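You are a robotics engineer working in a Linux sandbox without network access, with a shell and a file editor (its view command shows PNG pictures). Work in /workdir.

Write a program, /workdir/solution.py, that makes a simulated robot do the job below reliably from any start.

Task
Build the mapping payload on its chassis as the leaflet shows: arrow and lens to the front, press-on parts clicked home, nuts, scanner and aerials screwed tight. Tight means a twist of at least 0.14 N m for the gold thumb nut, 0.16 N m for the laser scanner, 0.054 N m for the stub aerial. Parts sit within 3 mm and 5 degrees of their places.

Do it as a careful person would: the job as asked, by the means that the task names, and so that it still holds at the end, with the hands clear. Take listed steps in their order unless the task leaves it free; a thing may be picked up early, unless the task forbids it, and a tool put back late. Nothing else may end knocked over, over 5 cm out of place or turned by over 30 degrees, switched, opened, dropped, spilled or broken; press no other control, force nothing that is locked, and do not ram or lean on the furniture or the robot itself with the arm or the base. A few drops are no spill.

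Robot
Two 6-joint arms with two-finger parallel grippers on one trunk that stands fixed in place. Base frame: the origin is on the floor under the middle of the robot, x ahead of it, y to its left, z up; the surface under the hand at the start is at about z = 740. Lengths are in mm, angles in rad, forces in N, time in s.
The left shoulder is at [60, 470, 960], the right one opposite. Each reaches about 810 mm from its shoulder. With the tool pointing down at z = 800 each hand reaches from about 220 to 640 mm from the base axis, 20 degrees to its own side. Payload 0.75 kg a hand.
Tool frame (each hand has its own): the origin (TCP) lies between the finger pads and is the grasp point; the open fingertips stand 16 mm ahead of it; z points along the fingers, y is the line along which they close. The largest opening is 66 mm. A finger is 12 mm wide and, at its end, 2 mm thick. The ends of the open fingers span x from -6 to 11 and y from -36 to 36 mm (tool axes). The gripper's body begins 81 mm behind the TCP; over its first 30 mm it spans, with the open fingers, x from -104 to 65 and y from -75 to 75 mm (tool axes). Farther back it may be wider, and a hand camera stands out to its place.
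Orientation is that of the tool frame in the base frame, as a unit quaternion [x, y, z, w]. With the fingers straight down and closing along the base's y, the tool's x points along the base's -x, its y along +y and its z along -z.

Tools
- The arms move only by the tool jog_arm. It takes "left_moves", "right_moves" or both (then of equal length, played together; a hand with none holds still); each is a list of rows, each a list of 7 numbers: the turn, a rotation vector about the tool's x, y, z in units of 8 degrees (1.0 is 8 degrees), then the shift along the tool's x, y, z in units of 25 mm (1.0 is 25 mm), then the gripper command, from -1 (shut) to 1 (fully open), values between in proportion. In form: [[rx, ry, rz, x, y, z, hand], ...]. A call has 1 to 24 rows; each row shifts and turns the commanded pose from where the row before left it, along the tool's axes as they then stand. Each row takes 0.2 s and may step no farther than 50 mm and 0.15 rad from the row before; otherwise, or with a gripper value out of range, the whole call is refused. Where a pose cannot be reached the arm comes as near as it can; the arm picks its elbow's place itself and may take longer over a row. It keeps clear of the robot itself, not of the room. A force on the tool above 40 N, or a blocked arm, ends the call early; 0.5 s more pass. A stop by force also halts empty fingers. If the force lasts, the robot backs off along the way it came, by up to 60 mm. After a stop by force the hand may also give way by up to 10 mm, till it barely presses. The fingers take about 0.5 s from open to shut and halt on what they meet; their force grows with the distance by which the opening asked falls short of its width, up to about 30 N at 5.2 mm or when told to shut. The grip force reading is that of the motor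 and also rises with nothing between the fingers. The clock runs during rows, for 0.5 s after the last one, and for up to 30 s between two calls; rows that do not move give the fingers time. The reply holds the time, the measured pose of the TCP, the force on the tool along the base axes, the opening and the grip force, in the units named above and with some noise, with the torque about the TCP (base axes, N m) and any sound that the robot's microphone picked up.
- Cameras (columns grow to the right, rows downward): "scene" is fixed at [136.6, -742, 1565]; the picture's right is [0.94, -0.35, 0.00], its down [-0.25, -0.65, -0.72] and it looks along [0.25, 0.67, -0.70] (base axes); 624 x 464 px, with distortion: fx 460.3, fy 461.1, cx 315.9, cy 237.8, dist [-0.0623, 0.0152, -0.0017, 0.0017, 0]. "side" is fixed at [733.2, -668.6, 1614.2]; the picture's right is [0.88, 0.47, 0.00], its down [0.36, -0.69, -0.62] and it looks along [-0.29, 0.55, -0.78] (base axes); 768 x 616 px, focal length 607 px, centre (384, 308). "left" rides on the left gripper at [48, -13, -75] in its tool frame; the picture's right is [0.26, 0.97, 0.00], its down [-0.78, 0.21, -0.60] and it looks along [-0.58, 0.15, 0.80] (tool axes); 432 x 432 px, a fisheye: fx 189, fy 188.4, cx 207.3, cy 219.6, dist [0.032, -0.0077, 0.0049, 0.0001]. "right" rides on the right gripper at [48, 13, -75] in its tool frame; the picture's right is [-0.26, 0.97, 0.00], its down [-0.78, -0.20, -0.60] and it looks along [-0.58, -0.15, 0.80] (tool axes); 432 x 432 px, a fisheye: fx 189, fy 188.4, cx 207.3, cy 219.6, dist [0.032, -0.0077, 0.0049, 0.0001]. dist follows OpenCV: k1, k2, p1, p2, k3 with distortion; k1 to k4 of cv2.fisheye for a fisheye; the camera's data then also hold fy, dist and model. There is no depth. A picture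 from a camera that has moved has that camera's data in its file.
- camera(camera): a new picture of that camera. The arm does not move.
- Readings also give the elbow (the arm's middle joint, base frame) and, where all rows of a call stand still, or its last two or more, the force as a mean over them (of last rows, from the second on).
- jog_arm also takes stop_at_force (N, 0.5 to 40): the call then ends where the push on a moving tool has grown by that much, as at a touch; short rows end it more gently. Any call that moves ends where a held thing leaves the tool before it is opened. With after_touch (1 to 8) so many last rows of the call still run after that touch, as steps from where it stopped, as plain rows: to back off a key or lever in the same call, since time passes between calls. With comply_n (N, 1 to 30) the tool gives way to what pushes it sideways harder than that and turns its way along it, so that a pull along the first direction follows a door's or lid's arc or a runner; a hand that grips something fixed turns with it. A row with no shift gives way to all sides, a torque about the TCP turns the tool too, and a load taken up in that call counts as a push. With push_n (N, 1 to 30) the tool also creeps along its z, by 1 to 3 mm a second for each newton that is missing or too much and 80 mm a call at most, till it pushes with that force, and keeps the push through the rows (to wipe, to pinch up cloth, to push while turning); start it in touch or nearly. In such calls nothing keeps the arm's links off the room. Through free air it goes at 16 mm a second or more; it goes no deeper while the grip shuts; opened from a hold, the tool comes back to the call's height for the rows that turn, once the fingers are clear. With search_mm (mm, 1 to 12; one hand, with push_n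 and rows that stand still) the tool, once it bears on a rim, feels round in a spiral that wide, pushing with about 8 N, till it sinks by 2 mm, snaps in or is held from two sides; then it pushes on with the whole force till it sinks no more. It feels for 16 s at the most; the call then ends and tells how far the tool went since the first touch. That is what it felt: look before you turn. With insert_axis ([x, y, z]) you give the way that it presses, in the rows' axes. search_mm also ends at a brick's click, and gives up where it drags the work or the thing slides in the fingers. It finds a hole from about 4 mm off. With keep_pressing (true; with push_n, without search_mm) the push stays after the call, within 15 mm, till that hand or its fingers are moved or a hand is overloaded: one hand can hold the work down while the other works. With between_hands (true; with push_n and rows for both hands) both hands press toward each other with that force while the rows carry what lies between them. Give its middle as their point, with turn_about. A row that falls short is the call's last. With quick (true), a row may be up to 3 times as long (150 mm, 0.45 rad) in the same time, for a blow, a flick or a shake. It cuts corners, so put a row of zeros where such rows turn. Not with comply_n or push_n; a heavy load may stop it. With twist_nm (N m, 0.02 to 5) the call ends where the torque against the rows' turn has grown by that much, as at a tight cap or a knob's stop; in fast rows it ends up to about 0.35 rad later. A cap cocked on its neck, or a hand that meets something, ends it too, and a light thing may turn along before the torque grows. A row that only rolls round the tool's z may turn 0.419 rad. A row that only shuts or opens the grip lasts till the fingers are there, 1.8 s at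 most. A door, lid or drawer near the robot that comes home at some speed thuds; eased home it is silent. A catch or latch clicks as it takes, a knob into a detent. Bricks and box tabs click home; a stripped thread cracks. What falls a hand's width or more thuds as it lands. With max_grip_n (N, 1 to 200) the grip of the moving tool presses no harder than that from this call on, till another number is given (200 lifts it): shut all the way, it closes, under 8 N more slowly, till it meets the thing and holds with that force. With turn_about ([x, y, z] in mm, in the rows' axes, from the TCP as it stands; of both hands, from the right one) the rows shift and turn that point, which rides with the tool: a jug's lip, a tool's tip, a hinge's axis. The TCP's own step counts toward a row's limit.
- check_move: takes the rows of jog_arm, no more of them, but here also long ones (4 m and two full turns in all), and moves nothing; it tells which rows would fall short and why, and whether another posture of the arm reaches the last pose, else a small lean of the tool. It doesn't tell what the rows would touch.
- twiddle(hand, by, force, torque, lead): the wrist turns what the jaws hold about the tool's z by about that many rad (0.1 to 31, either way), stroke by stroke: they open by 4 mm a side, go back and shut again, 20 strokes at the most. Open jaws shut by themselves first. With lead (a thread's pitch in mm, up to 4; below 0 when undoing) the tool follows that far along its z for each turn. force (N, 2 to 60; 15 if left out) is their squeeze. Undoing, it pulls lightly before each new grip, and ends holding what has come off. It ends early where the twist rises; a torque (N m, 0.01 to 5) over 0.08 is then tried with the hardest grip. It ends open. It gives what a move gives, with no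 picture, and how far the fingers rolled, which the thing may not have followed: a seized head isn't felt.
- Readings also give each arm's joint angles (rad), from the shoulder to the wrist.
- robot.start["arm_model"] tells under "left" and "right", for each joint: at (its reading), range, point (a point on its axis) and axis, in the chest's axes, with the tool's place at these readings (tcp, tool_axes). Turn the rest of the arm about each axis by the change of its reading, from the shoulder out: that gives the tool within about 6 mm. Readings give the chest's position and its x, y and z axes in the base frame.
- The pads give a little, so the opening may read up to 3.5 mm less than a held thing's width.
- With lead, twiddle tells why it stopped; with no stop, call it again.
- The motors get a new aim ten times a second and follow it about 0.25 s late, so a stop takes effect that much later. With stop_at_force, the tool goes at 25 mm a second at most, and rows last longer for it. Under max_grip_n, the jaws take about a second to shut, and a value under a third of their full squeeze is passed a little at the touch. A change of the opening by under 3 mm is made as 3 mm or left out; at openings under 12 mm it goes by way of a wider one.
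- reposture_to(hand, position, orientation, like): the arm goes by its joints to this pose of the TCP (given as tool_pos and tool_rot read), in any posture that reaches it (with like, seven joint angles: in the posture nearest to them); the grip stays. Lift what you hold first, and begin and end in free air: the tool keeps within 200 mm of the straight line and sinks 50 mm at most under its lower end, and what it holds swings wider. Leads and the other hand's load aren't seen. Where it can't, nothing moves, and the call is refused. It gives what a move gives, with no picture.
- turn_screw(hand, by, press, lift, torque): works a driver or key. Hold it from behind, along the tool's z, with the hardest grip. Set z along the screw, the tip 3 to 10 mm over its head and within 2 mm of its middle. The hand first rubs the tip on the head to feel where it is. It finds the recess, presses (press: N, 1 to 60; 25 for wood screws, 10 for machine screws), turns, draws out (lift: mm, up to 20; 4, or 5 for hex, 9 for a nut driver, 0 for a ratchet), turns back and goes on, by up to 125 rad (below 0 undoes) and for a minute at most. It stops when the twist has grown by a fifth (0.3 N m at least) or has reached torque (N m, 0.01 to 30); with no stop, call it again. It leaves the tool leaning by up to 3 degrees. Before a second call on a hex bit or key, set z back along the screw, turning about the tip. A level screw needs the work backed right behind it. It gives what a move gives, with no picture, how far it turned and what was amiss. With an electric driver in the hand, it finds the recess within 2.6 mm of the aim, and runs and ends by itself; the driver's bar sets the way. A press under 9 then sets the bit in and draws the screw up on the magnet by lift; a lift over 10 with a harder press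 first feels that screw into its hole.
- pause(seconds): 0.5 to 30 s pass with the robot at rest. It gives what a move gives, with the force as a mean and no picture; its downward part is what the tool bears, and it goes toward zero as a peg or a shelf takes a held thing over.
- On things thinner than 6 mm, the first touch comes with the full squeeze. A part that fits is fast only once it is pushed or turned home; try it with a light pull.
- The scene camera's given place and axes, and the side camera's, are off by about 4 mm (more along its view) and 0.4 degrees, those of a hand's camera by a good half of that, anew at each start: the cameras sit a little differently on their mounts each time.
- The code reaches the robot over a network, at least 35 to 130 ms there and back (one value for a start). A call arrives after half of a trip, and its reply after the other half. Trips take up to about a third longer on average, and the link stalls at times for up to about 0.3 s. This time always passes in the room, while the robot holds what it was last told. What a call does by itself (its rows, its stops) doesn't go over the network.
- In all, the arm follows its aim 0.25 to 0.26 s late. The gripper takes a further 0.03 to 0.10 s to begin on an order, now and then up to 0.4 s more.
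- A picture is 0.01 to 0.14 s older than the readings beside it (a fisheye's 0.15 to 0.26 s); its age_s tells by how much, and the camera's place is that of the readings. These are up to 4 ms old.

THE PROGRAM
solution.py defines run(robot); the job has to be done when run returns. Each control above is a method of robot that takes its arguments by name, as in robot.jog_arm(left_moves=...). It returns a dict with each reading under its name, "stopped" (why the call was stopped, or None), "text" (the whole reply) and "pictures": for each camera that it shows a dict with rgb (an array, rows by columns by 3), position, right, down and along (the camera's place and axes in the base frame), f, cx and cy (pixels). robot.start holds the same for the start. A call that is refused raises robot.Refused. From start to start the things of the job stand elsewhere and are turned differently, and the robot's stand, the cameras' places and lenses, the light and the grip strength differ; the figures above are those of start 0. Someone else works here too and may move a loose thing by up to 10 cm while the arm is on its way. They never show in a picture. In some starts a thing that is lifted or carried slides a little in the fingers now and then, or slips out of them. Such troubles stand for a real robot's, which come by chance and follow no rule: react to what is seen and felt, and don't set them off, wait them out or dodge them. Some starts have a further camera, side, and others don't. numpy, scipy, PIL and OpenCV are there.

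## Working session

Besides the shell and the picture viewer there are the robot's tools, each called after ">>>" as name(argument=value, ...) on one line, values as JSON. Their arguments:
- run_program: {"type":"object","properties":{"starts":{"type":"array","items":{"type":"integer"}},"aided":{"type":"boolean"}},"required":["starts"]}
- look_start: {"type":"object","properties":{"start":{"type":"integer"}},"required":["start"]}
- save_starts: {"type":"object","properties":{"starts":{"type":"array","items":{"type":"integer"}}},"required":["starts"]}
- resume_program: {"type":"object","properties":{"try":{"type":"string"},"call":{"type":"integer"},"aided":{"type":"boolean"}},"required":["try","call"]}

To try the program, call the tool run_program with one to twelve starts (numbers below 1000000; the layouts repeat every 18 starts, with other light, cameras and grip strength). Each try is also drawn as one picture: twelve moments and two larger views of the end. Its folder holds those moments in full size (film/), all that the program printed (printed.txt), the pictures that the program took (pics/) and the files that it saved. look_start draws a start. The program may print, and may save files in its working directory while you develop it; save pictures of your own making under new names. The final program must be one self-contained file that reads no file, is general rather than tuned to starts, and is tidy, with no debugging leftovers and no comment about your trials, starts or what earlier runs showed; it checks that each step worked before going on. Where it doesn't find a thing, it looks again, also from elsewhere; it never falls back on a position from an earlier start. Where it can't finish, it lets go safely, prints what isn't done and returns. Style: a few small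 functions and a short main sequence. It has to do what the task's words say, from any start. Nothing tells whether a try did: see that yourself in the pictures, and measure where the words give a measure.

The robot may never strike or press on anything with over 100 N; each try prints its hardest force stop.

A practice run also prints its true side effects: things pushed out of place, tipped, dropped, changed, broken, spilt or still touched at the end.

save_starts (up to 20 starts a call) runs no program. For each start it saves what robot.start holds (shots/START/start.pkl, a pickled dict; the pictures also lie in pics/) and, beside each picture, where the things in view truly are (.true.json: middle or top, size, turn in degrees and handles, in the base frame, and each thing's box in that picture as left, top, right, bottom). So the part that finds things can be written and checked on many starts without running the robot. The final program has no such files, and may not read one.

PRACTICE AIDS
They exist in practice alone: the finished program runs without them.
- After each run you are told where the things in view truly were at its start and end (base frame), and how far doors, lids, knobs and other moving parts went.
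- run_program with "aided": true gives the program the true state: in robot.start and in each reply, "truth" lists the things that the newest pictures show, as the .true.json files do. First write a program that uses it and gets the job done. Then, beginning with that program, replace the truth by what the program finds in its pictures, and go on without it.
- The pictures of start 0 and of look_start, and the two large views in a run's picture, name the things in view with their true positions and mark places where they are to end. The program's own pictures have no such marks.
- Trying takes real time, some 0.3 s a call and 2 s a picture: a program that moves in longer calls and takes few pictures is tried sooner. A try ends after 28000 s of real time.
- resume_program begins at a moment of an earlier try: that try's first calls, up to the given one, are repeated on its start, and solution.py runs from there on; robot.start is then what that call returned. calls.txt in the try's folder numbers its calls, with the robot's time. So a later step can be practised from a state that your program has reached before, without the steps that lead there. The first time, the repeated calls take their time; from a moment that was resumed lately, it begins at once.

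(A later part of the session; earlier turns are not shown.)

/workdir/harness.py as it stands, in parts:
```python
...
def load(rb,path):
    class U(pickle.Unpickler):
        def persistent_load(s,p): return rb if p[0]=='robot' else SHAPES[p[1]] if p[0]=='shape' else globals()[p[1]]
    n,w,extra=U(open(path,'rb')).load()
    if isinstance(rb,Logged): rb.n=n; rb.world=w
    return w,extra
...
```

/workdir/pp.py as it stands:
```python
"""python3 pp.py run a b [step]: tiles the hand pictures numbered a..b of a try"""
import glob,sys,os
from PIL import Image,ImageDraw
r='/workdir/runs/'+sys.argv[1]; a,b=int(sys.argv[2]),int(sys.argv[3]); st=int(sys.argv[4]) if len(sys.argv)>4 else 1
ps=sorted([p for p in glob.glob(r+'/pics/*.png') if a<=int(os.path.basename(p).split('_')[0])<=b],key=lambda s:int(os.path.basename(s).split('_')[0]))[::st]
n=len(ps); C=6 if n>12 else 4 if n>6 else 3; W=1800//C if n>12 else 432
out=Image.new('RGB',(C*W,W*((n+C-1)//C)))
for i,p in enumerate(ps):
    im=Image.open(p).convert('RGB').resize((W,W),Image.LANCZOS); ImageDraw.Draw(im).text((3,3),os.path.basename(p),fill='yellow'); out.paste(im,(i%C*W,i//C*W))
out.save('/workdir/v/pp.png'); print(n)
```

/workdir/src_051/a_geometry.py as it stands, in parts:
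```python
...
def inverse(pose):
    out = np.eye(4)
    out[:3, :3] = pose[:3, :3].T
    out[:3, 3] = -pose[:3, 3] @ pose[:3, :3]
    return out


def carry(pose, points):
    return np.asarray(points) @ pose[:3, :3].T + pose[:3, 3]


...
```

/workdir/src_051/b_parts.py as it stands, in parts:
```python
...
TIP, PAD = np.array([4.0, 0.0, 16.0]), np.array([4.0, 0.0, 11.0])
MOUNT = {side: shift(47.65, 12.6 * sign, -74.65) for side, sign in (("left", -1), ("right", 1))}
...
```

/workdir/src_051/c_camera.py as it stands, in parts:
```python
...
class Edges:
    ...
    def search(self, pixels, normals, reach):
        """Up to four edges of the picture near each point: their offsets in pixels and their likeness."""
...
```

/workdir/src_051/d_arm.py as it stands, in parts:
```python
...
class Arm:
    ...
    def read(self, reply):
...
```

View /workdir/v/pp.png

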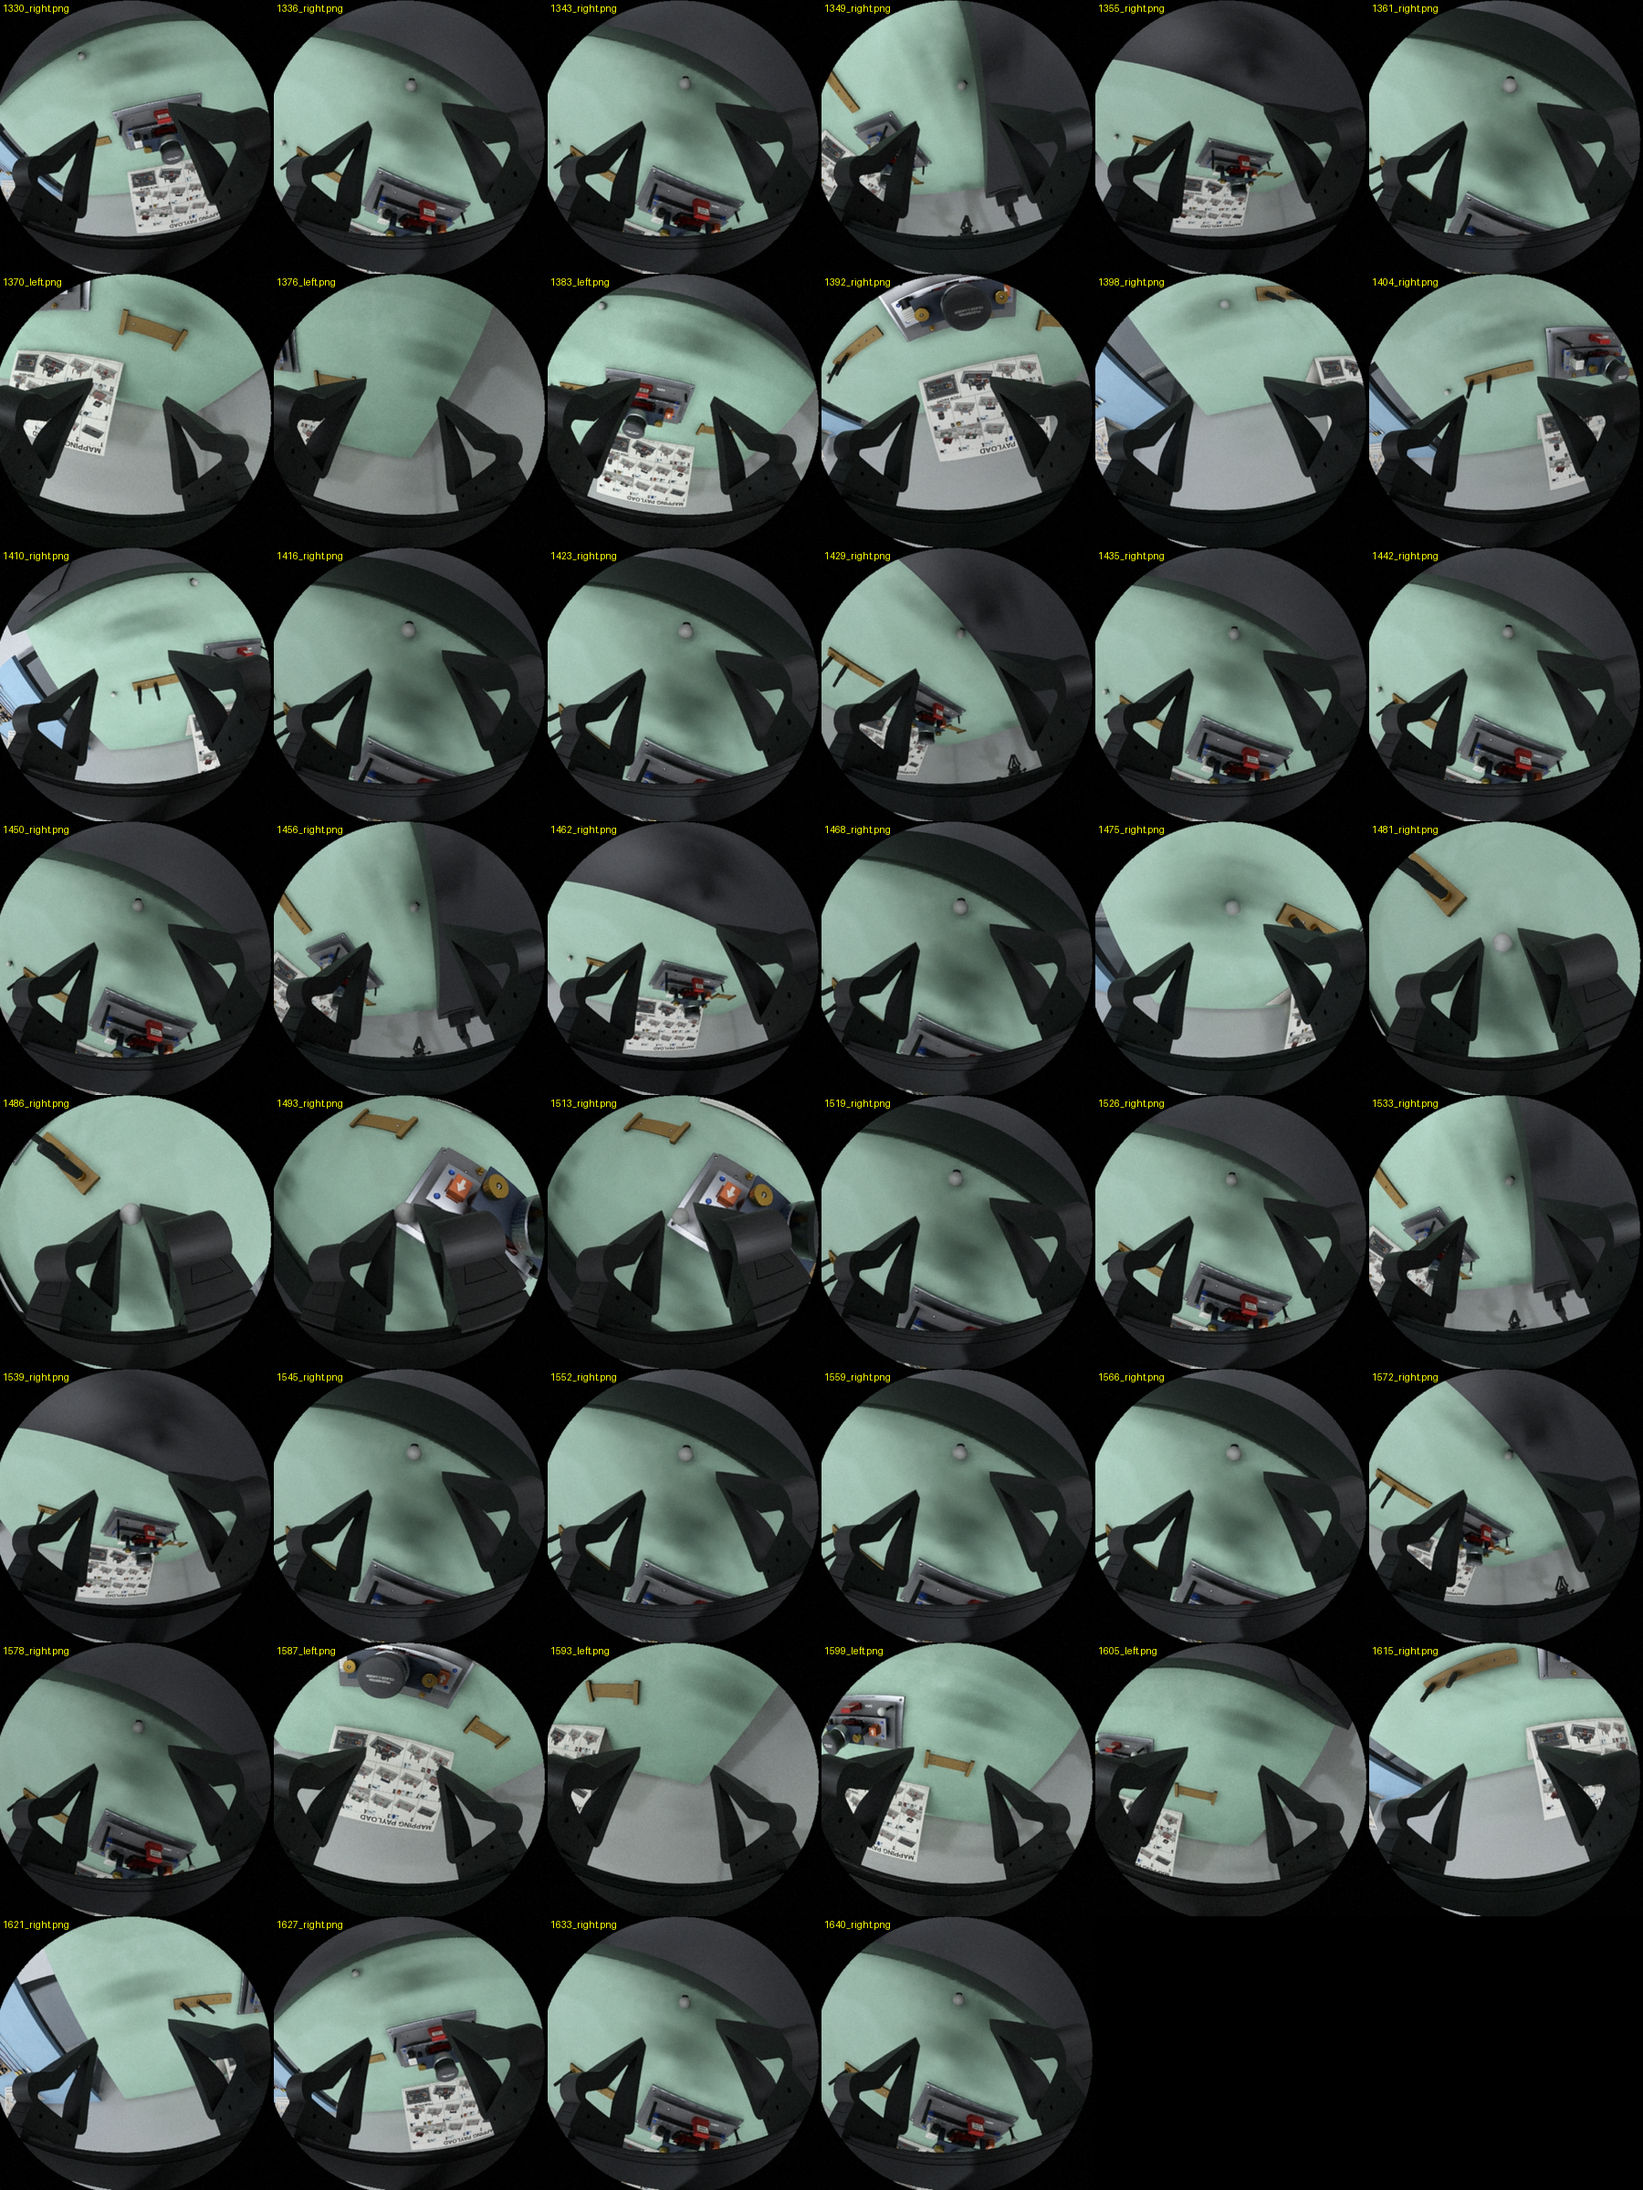

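```bash
cd /workdir && python3 pp.py 052_start420 1215 1285 1 && cp v/pp.png v/pp1.png && python3 pp.py 052_start414 1440 1525 1; cat runs/052_start420/pics/1361_right.json
```

```text
19
17
{"position": [228.4, -126.4, 896.1], "right": [-0.393, 0.9161, -0.0794], "down": [0.8944, 0.4008, 0.1983], "along": [0.2134, 0.0069, -0.9769], "f": 189.0, "cx": 207.3, "cy": 219.6, "fy": 188.4, "dist": [0.032, -0.0077, 0.0049, 0.0001], "model": "fisheye", "age_s": 0.24}
```

View /workdir/v/pp1.png

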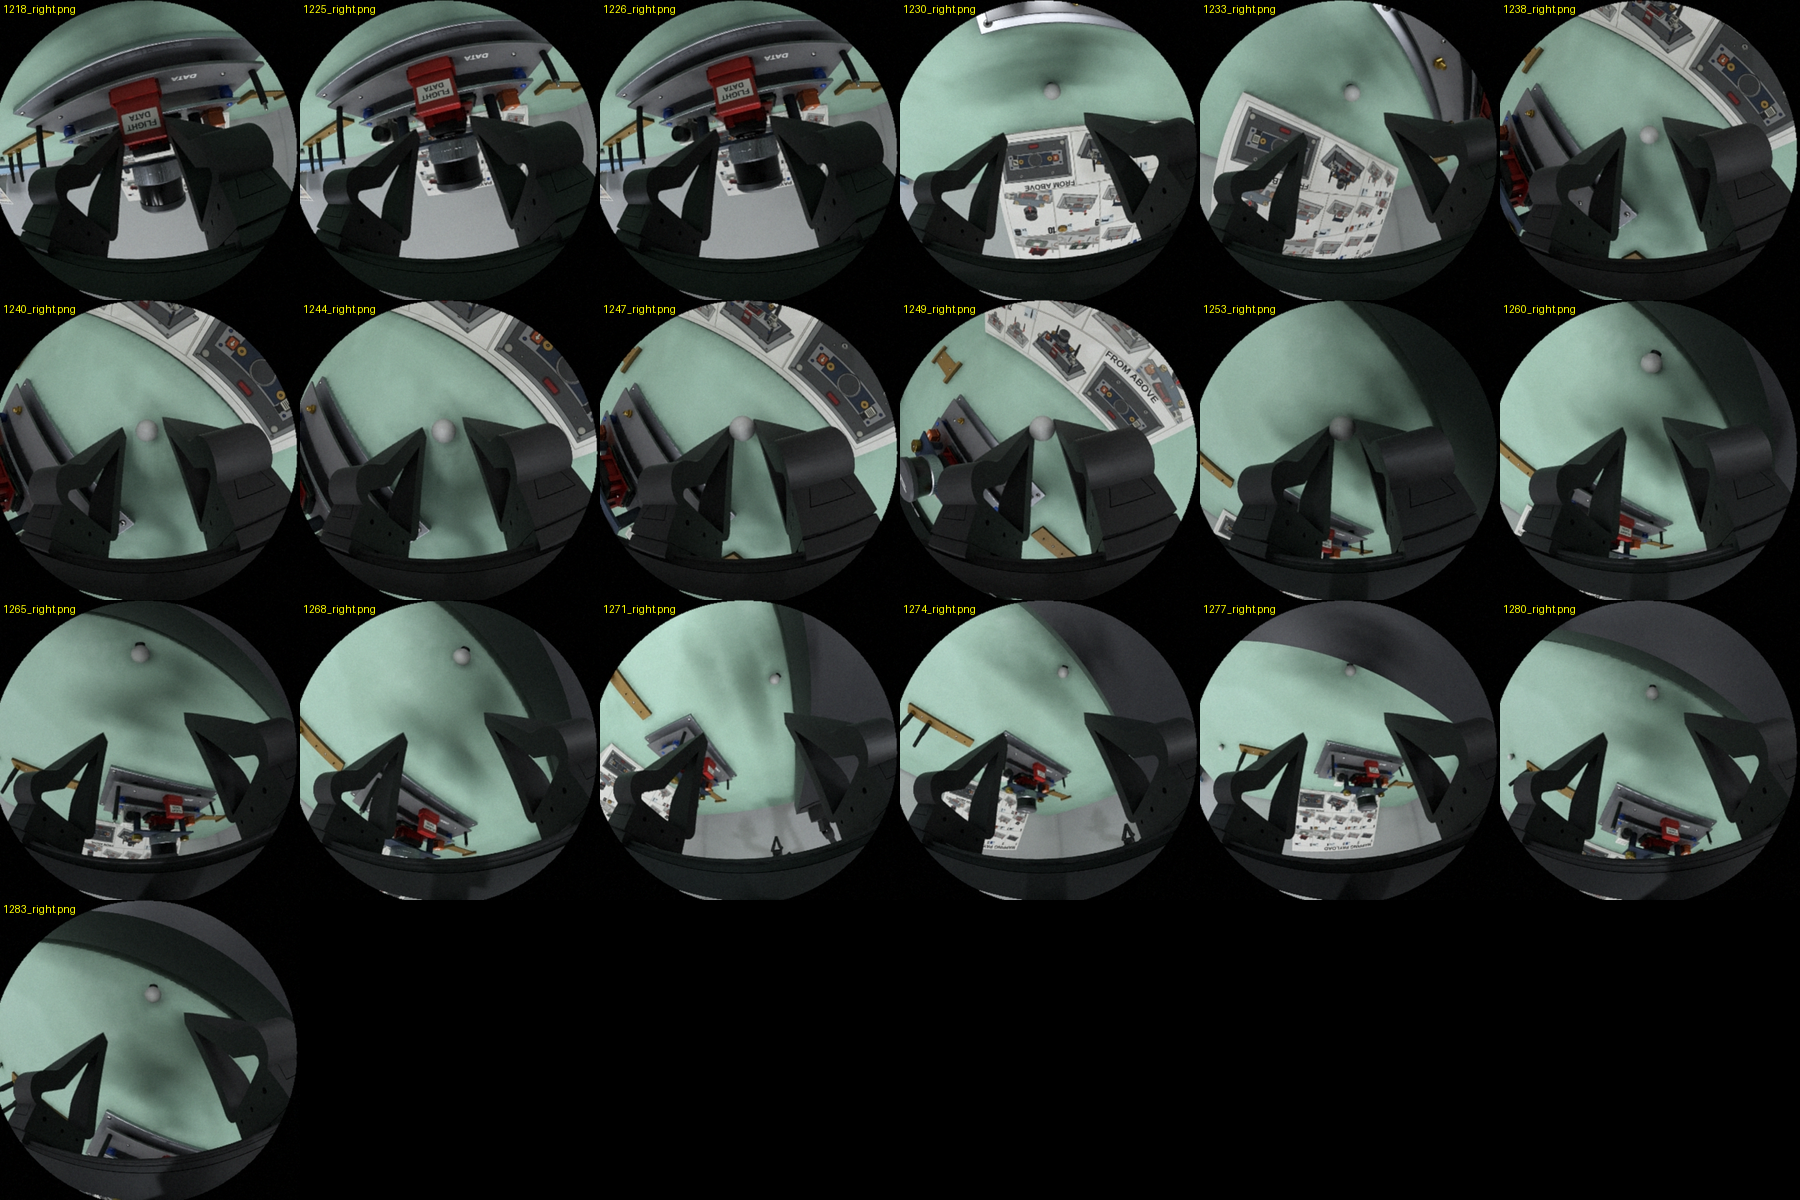

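View /workdir/v/pp.png

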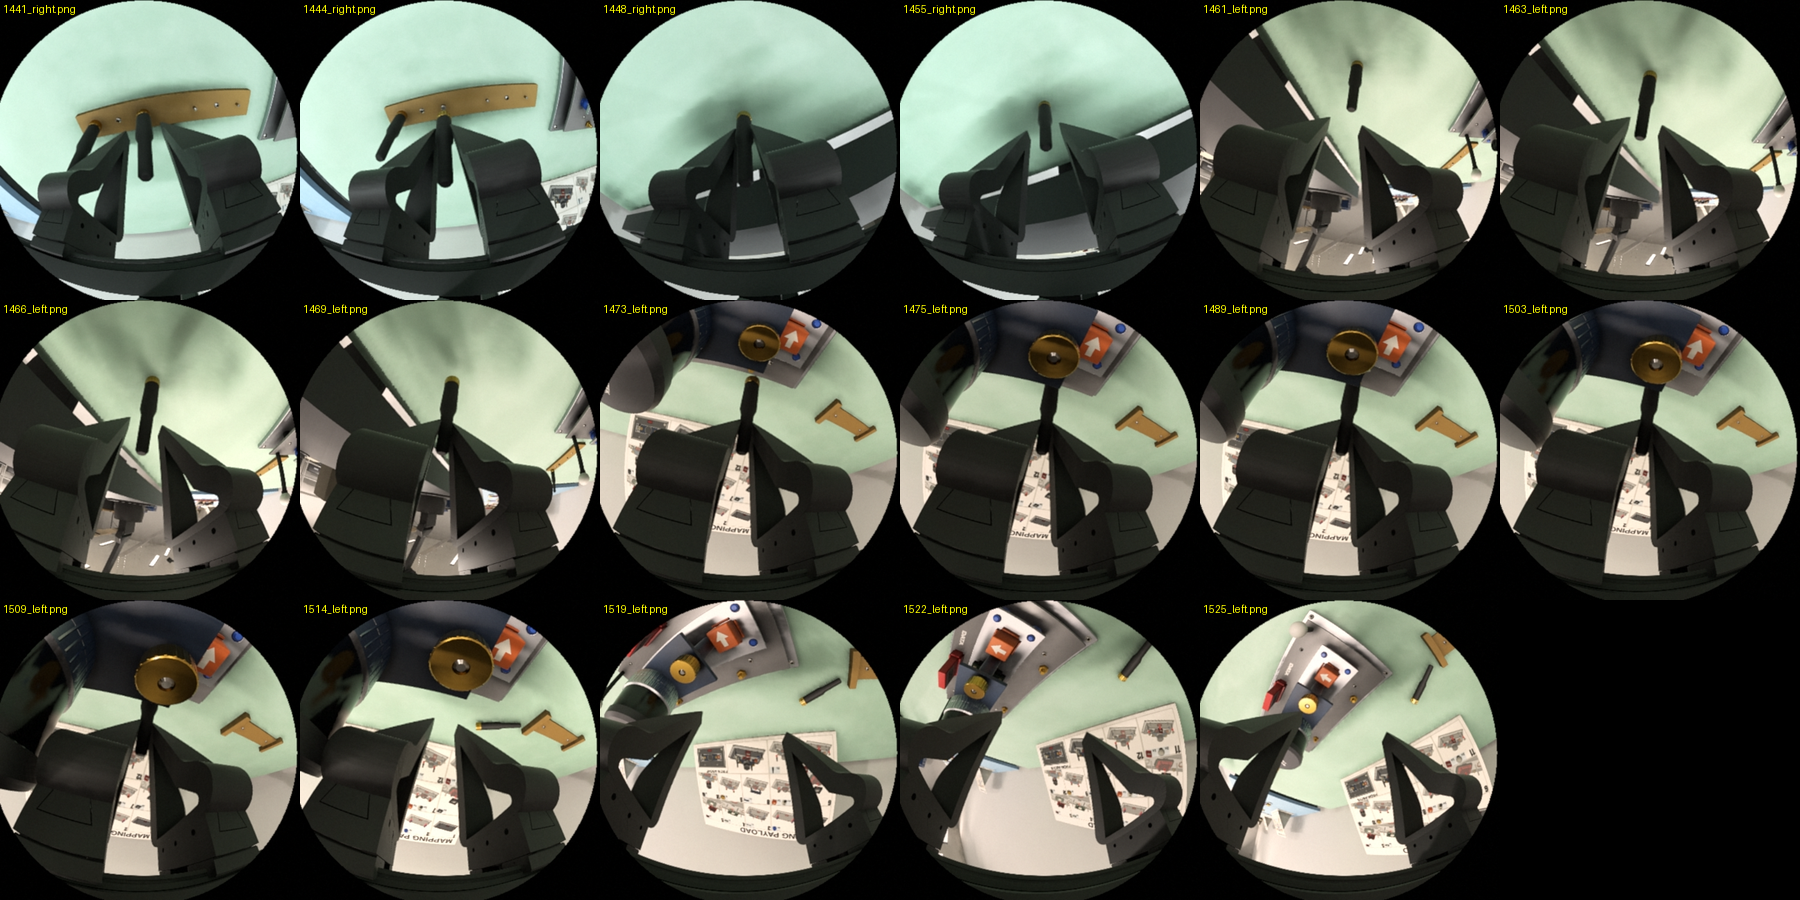

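```bash
cd /workdir && python3 pp.py 052_start414 1820 2240 3; cat src/f_find.py | sed -n 95,275p
```

```text
34
    return np.array(list(itertools.product(ticks, ticks, [0])))


@functools.lru_cache(None)
def attitudes(kind):
    """The ways in which a kind can rest on a level spot, the usual one first."""
    shape = SHAPES[kind]
    hull = ConvexHull(shape.points)
    heights = -(hull.equations[:, :3] @ shape.balance + hull.equations[:, 3])
    found = [LYING.get(kind, np.eye(4)), *ASLANT.get(kind, ())]
    for down in [-UP, *np.eye(3), *-np.eye(3)]:
        near = hull.equations[:, :3] @ down > 0.85
        normal = hull.equations[near, :3][np.argmin(heights[near] - 0.3 * hull.equations[near, :3] @ down)] if near.any() else -found[0][2, :3]
        period = SYMMETRY.get(kind, 360)
        if all(abs(normal[2] + other[2, 2]) > 0.3 or (period and abs(normal[2]) < 0.95 and abs(wrapped(heading(normal) - heading(-other[2]), period)) > 20)
               for other in found):
            pose = np.eye(4)
            pose[:3, :3] = Rotation.align_vectors([-UP], [normal])[0].as_matrix()
            found.append(shift(z=-carry(pose, shape.points)[:, 2].min()) @ pose)
    return [shift(*-carry(pose, shape.centre)[:2]) @ pose for pose in found]


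def from_above(scene, spots):
    """The top of a scene over some spots: its height and its paint."""
    eye = np.array([400, 0, 1e5])
    depth, thing, _, _, paint = cast(scene, eye, unit(np.c_[spots[:, :2], np.full(len(spots), TABLE_Z)] - eye))
    return np.where(thing >= 0, eye[2] - np.sqrt(np.where(thing >= 0, depth, 1e5) ** 2 - norm(spots[:, :2] - eye[:2]) ** 2), TABLE_Z), paint


def suspects(sights, ground, kind, attitude, count):
    """The spots of the ground, a grid of points, where the pictures show most of a kind's colours."""
    shape = SHAPES[kind]
    step = shape.radius / 12
    tops, paints = from_above([(shape, shift(400, 0, TABLE_Z) @ attitude)], lattice(shape.radius, 25) + [400, 0, 0])
    own = tops > TABLE_Z
    paints, shares = np.unique(paints[own], axis=0, return_counts=True)
    points = ground + (np.median(tops[own]) - TABLE_Z) * UP
    total, weight = np.full(ground.shape[:2], -0.1), np.full(ground.shape[:2], 0.1)
    for sight in sights:
        colours, explained, _ = sight.read(points)
        odd, worth = explained < 300, sight.worth(points)
        odds = np.zeros(odd.shape)
        odds[odd] = shares @ density(np.tile(colours[odd], (len(paints), 1, 1)), paints, 0.27) / shares.sum()
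        total += worth * evidence(odds + 0.7, explained).clip(-1)
        weight += worth
    size = np.sqrt(own.sum()) * step / 4
    scores = cv2.GaussianBlur(total / weight, (0, 0), 0.3 * size)
    peaks = (scores == cv2.dilate(scores, np.ones((int(size) + 3,) * 2))) & (scores > (-0.97 if kind in MIRRORING else -0.5))
    return ground[peaks][np.argsort(-scores[peaks])[:count]]


def best_sights(sights, point, radius, count=3):
    around = (point + lattice(0.6 * radius, 3))[None]
    return sorted(sights, key=lambda sight: -sight.worth(around).mean() ** 0.5 * sight.read(around)[2].mean() ** 3)[:count]


def posed(sights, kind, spot, way):
    """The few poses near a spot of the ground that suit the colours of the pictures best, for one way to rest."""
    shape = SHAPES[kind]
    count, overall = (6, max) if kind in MIRRORING else (3, np.mean)
    sights = best_sights(sights, spot + 10 * UP, shape.radius, count)
    reach, finds = 5 + 0.3 * shape.radius, []
    period = (SYMMETRY.get(kind, 360) or 1) if abs(way[2, 2]) > 0.95 else 360
    yaws = range(-20, 21, 5) if kind == "leaflet" else range(0, period, 15)
    for find in best([sights[0].match(shape, shift(*spot) @ turn("z", yaw) @ way, lattice(reach, 7), 11) for yaw in yaws], 4):
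        score, pose = sights[0].match(shape, find.pose, lattice(reach / 4, 5))
        finds.append(Find(overall([score] + [sight.match(shape, pose, lattice(3, 3)).score for sight in sights[1:]]), pose))
    return best(finds, 4)


def best(finds, count=1):
    return sorted(finds, key=lambda find: -find.score)[:count]


def fitted(world, sights, thing, pose, learn=True):
    """Fits a thing that was found at a pose to the edges in the best pictures of it; tells how well it fits."""
    propped = thing.kind == "deck" or carry(pose, thing.shape.points)[:, 2].min() > TABLE_Z + 1
    world.reset(thing, pose, spread(5, 4, 5, 7) if propped else spread(4, 0.5, 0.7, 8))
    qualities = []
    for sight in best_sights(sights, thing.centre, thing.shape.radius):
        with world.recalled(sight.picture):
            qualities.append(world.fit(sight.picture, thing, learn=learn))
    thing.lost = not learn
    return (max(qualities) + np.mean(qualities)) / 2


def by_stem(sights, marker):
    """The pose of a marker whose ball was found. Only the dark stem shows whether it stands, or at what slant it lies."""
    ball, foot = carry(marker.pose, 12 * UP), carry(marker.pose, marker.shape.points)[:, 2].min()
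    back = np.mean([sight.picture.pose[:3, 3] for sight in sights], 0) - ball
    finds = []
    for tilt, yaw in [(0, 0), *itertools.product(range(66, 180, 10), range(0, 360, 10))]:
        rise = foot + (9 if tilt else 12) - ball[2]
        pose = shift(*ball + back * rise / back[2]) @ turn("z", yaw) @ turn("y", tilt) @ shift(z=-12)
        finds.append(Find(np.mean([sight.match(marker.shape, pose, lattice(0.6, 3), 30).score for sight in sights]) - 55 * bool(tilt), pose))
    return best(finds)[0].pose


def judged(world, sights, thing, spot, ways):
    """How a thing lies at a spot, if it is there at all and not another of its kind; the score is by its edges and its colours.

    The first way to rest and the usual one are likelier than the others."""
    area, finds = thing.shape.radius ** 2, []
    if any(other.kind == thing.kind and norm((other.centre - spot)[:2]) < 12 for other in world.known):
        return Find(0, None)
    for way in ways:
        rare = max(way[2, :3] @ likely[2, :3] for likely in (ways[0], attitudes(thing.kind)[0])) < 0.8
        finds += [Find(0.1 * score / area - 0.08 * rare, pose) for score, pose in posed(sights, thing.kind, spot, way)[:2 if len(ways) > 1 else 3]]
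    return best([Find(max(score, -0.15) + fitted(world, sights, thing, pose, False), pose) for score, pose in best(finds, 3 + len(ways))])[0]


def candidates(world, sights, ground, thing, ways, count):
    """The likeliest poses of a thing anywhere on the ground, no two of them in one place."""
    shape, chosen = thing.shape, []
    rough = [posed(sights, thing.kind, spot, ways[0])[0] for spot in suspects(sights, ground, thing.kind, ways[0], count + 8)]
    spots = [under(ground, carry(find.pose, shape.centre)) for find in best(rough, count + 3)]
    for find in best([judged(world, sights, thing, spot, ways) for spot in spots], len(spots)):
        if find.score > SURE and all(norm(carry(find.pose, shape.centre) - carry(other.pose, shape.centre)) > 14 for other in chosen):
            chosen.append(find)
    return chosen


def grid_of(low, high):
    return np.stack(np.meshgrid(*(np.arange(a, b, 4.0) for a, b in zip(low, high)), [TABLE_Z], indexing="ij"), -1)[:, :, 0]


def table_edges(sights):
    """The corners of the green table top, as far as it is within reach."""
    spots = grid_of((170, -760), (860, 760))
    green, seen = np.zeros(spots.shape[:2]), np.zeros(spots.shape[:2])
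    for sight in sights:
        worth = sight.worth(spots)
        green += worth * sight.picture.colours(sight.picture.project(spots), sight.picture.table)
        seen += worth
    xs, ys = spots[green.sum(1) > 0.3 * seen.sum(1), 0, 0], spots[0, green.sum(0) > 0.45 * seen.sum(0), 1]
    return (xs.min() + 4, ys.min() + 28), (xs.max(), ys.max() - 28)


def ground_of(world, near=(0, 0), reach=np.inf):
    """A grid over the table and over what stands on it."""
    spots = grid_of(*np.clip([np.subtract(near[:2], reach), np.add(near[:2], reach)], *world.table))
    tops, _ = from_above([(thing.shape, thing.pose) for thing in world.known if not thing.holder], spots.reshape(-1, 3))
    spots[..., 2] = cv2.medianBlur(tops.reshape(spots.shape[:2]).astype(np.float32), 3)
    return spots


def under(ground, point):
    """The spot of the ground under a point."""
    spots = ground.reshape(-1, 3)
    return np.r_[point[:2], spots[norm(spots[:, :2] - point[:2]).argmin(), 2]]


def sights_of(world, pictures):
    sights = []
    for picture in pictures:
        with world.recalled(picture):
            sights.append(Sight(picture, world.scene(picture.hand), world.table[0][0] if world.table else 150))
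    return sights


def usual_ways(kind):
    """How a kind rests at the start; the long deck may lie propped on something."""
    props = [shift(z=6), shift(z=12), shift(z=10) @ turn("y", 19), shift(z=10) @ turn("y", -19)] * (kind == "deck")
    return attitudes(kind)[:1] + props


def take_stock(world, pictures):
    """Finds all the things in pictures of the whole table, the plainest first, and each on what was found before."""
    for kind, place in FIXTURES.items():
        world.attach(world.add(kind), world.chassis, place, spread(1, 0.2, 0.1, 0.3))
    world.table = table_edges(sights_of(world, pictures))
    sights = sights_of(world, pictures)
    for kinds in STOCK:
        ground = ground_of(world)
        for kind, count in collections.Counter(kinds).items():
            things = [world.add(kind) for _ in range(count)]
            for thing, find in zip(things, candidates(world, sights, ground, things[0], usual_ways(kind), count)):
                note(world, "found", kind, find.score, find.pose[:3, 3])
                fitted(world, sights, thing, find.pose)
                for sight in sights:
                    sight.explain([(thing.shape, thing.pose)], hiding=kind == "deck")
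```

View /workdir/v/pp.png

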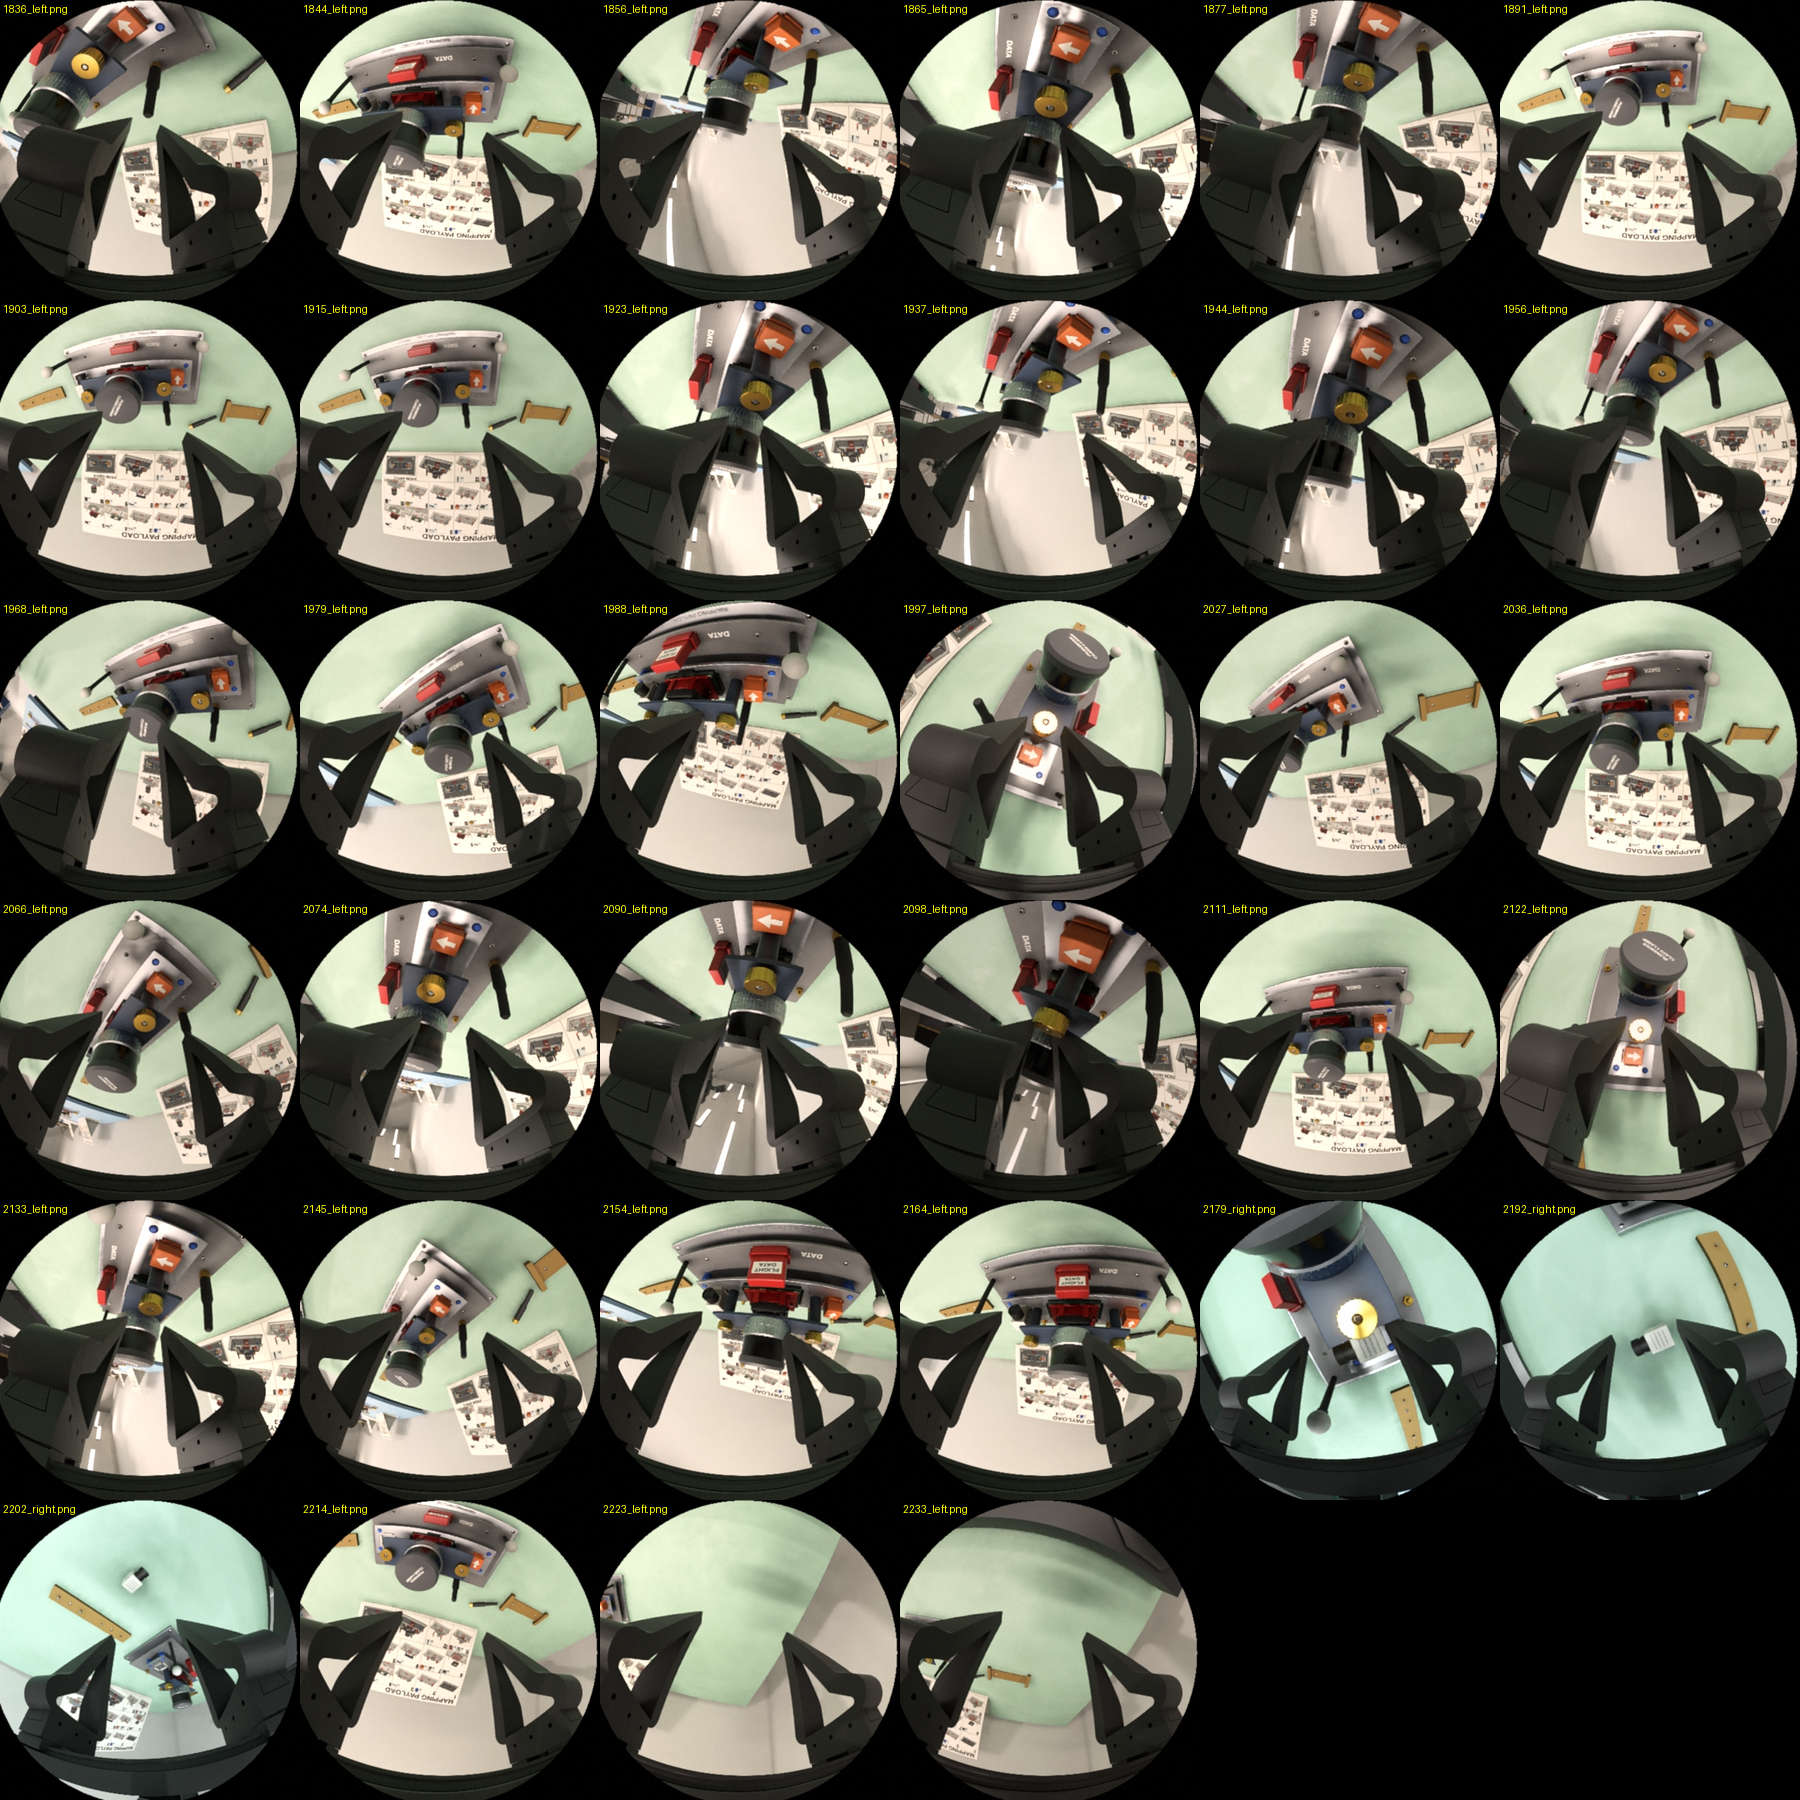

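```bash
cd /workdir && cat > a9.py <<'E'
import json,glob,os,sys,numpy as np
sys.path.insert(0,'/workdir')
from dev import *
def tool(p):
    j=json.load(open(p)); side='left' if 'left' in p else 'right'
    C=np.eye(4); C[:3,:3]=np.array([j['right'],j['down'],j['along']]).T; C[:3,3]=j['position']
    return C@inverse(MOUNT[side])
if __name__=='__main__':
  for n in (1466,1469,1473,1475,1489,1503,1509,1514,1702,1705,1709,1711,1727,1732,1743):
    T=tool(glob.glob(f'runs/052_start414/pics/{n}_*.json')[0]); print(n,np.round(carry(T,TIP),1),np.round(T[:3,2],2),np.round(T[:3,1],2))
E
python3 a9.py; python3 - <<'E'
import glob,re
for f in sorted(glob.glob('/workdir/runs/04[2349]_*/notes.txt')):
    L=open(f).read().splitlines(); kind=None; out=[]
    for i,l in enumerate(L):
        if ' PLAN ' in l: kind=l.split('PLAN')[1].split()[0]; fresh=True; sw=0
        if kind=='aerial' and ' sweep ' in l: sw+=1
        if kind=='aerial' and ' stroke ' in l and fresh:
            fresh=False
            k=max(j for j in range(i) if ' look ' in L[j]); out.append('%d%s'%(sw,re.search(r'\[[^\]]*\]',L[k]).group(0)))
    print(f.split('/')[3],' '.join(out))
E
grep -l "left its thread" runs/*/printed.txt runs/*/notes.txt
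```

```text
1466 [260.4  -1.5 794.7] [-0.27 -0.43 -0.86] [ 0.85 -0.53  0.  ]
1469 [260.6  -2.5 823.9] [-0.27 -0.43 -0.86] [ 0.85 -0.53  0.01]
1473 [562.1  67.6 855.7] [ 0.5   0.01 -0.86] [0.   1.   0.02]
1475 [561.   68.9 836.8] [ 0.5   0.02 -0.87] [0.   1.   0.02]
1489 [562.3  69.7 838.4] [ 0.48  0.01 -0.88] [0.01 1.   0.02]
1503 [559.8  66.9 838.3] [ 0.53  0.01 -0.85] [0.   1.   0.02]
1509 [562.8  63.  824.9] [ 0.53  0.01 -0.85] [0.01 1.   0.01]
1514 [565.2  64.7 825.7] [ 0.5   0.   -0.87] [0.03 1.   0.02]
1702 [260.8  -0.1 794.7] [-0.27 -0.42 -0.86] [ 0.83 -0.55  0.01]
1705 [261.3  -0.2 824.5] [-0.27 -0.42 -0.86] [ 0.83 -0.55  0.01]
1709 [560.9  67.5 856.7] [ 0.51  0.03 -0.86] [-0.01  1.    0.03]
1711 [560.7  68.4 836.7] [ 0.51  0.03 -0.86] [-0.01  1.    0.03]
1727 [566.9  64.5 826.2] [ 0.5   0.02 -0.87] [-0.01  1.    0.02]
1732 [565.1  64.7 827. ] [ 0.5   0.01 -0.87] [0.03 1.   0.03]
1743 [565.1  64.5 826.7] [ 0.5   0.   -0.87] [0.03 1.   0.02]
042_start60 4[2.1  2.45 4.89] 4[-0.45 -0.2   5.22]
042_start63 
042_start64 
042_start71 1[-0.4  -0.15  4.24] 1[-0.53 -0.71  3.89]
042_start72 1[-1.21 -0.52  4.32] 1[-0.61  0.1   4.58]
042_start74 
042_start76 1[0.34 0.99 4.51] 1[-0.84  0.03  4.47]
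042_start77 4[-0.15  0.58  4.12] 1[-0.34 -0.62  6.92]
042_start80 1[-0.37 -0.39  4.15] 1[-0.8  -0.58  4.89]
042_start85 1[-0.81 -0.55  5.24] 1[-1.14 -0.15  4.44]
042_start86 1[0.84 1.26 4.03] 1[-1.19 -0.13  5.07]
042_start87 1[-0.79 -0.47  4.73] 1[-0.49 -0.14  3.64]
043_start64 
044_start100 1[-0.15  0.06  4.12] 1[-0.73  0.01  4.46]
044_start101 1[-0.67  0.12  4.72] 1[-0.8  -0.3   5.57]
044_start104 1[-0.58 -0.4   5.06] 1[-0.94 -0.23  4.55]
044_start106 1[-0.47 -0.05  4.17] 1[-1.44 -1.13  4.92]
044_start107 1[-0.88 -0.48  4.87] 1[-0.66 -0.17  5.63]
044_start110 1[-0.62 -0.52  4.94] 1[-0.5  -0.21  3.78]
044_start94 1[0.59 1.03 4.89] 1[-0.04 -0.1   4.7 ]
044_start95 1[-0.87 -0.65  5.31] 1[-0.28 -0.08  5.6 ]
044_start96 1[0.1  0.23 4.67] 1[-0.5   0.16  3.92]
044_start97 1[-0.53 -1.08  5.31] 1[-0.7  -0.11  4.36]
044_start98 1[ 0.31 -0.53  6.9 ] 1[-0.6  -0.35  4.69]
044_start99 1[-0.76 -0.38  4.13] 1[-0.61  0.27  4.37]
049_start306 1[-0.78 -0.42  6.89] 1[-0.24  0.28  4.05]
049_start307 1[-0.5  -0.09  4.2 ] 1[-0.61 -0.19  4.05]
049_start308 1[-0.34 -0.2   4.7 ] 1[-0.94 -0.24  4.66]
049_start309 1[-1.13 -0.65  5.34] 1[-0.72 -0.06  4.37]
049_start310 1[0.3  0.42 5.45] 1[-0.41  0.3   4.26]
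049_start311 1[-0.92 -0.61  4.51] 1[-0.5  -0.37  4.42]
049_start313 1[-0.54 -0.43  3.5 ] 1[-0.83 -0.38  4.55]
049_start314 1[-0.52 -0.17  3.05] 1[-1.43 -0.59  4.89]
049_start317 1[-0.34  0.13  4.08] 1[-0.71 -0.15  4.96]
049_start318 1[0.49 0.85 5.05] 1[-0.7   0.11  4.45]
049_start319 1[-1.3  -0.67  7.22] 1[-0.79  0.01  4.88]
049_start321 2[-0.41  0.1   4.83] 1[-0.65 -0.04  5.09]
runs/042_start74/printed.txt
runs/052_start414/printed.txt
runs/033_start3/notes.txt
runs/034_start68/notes.txt
runs/042_start74/notes.txt
```

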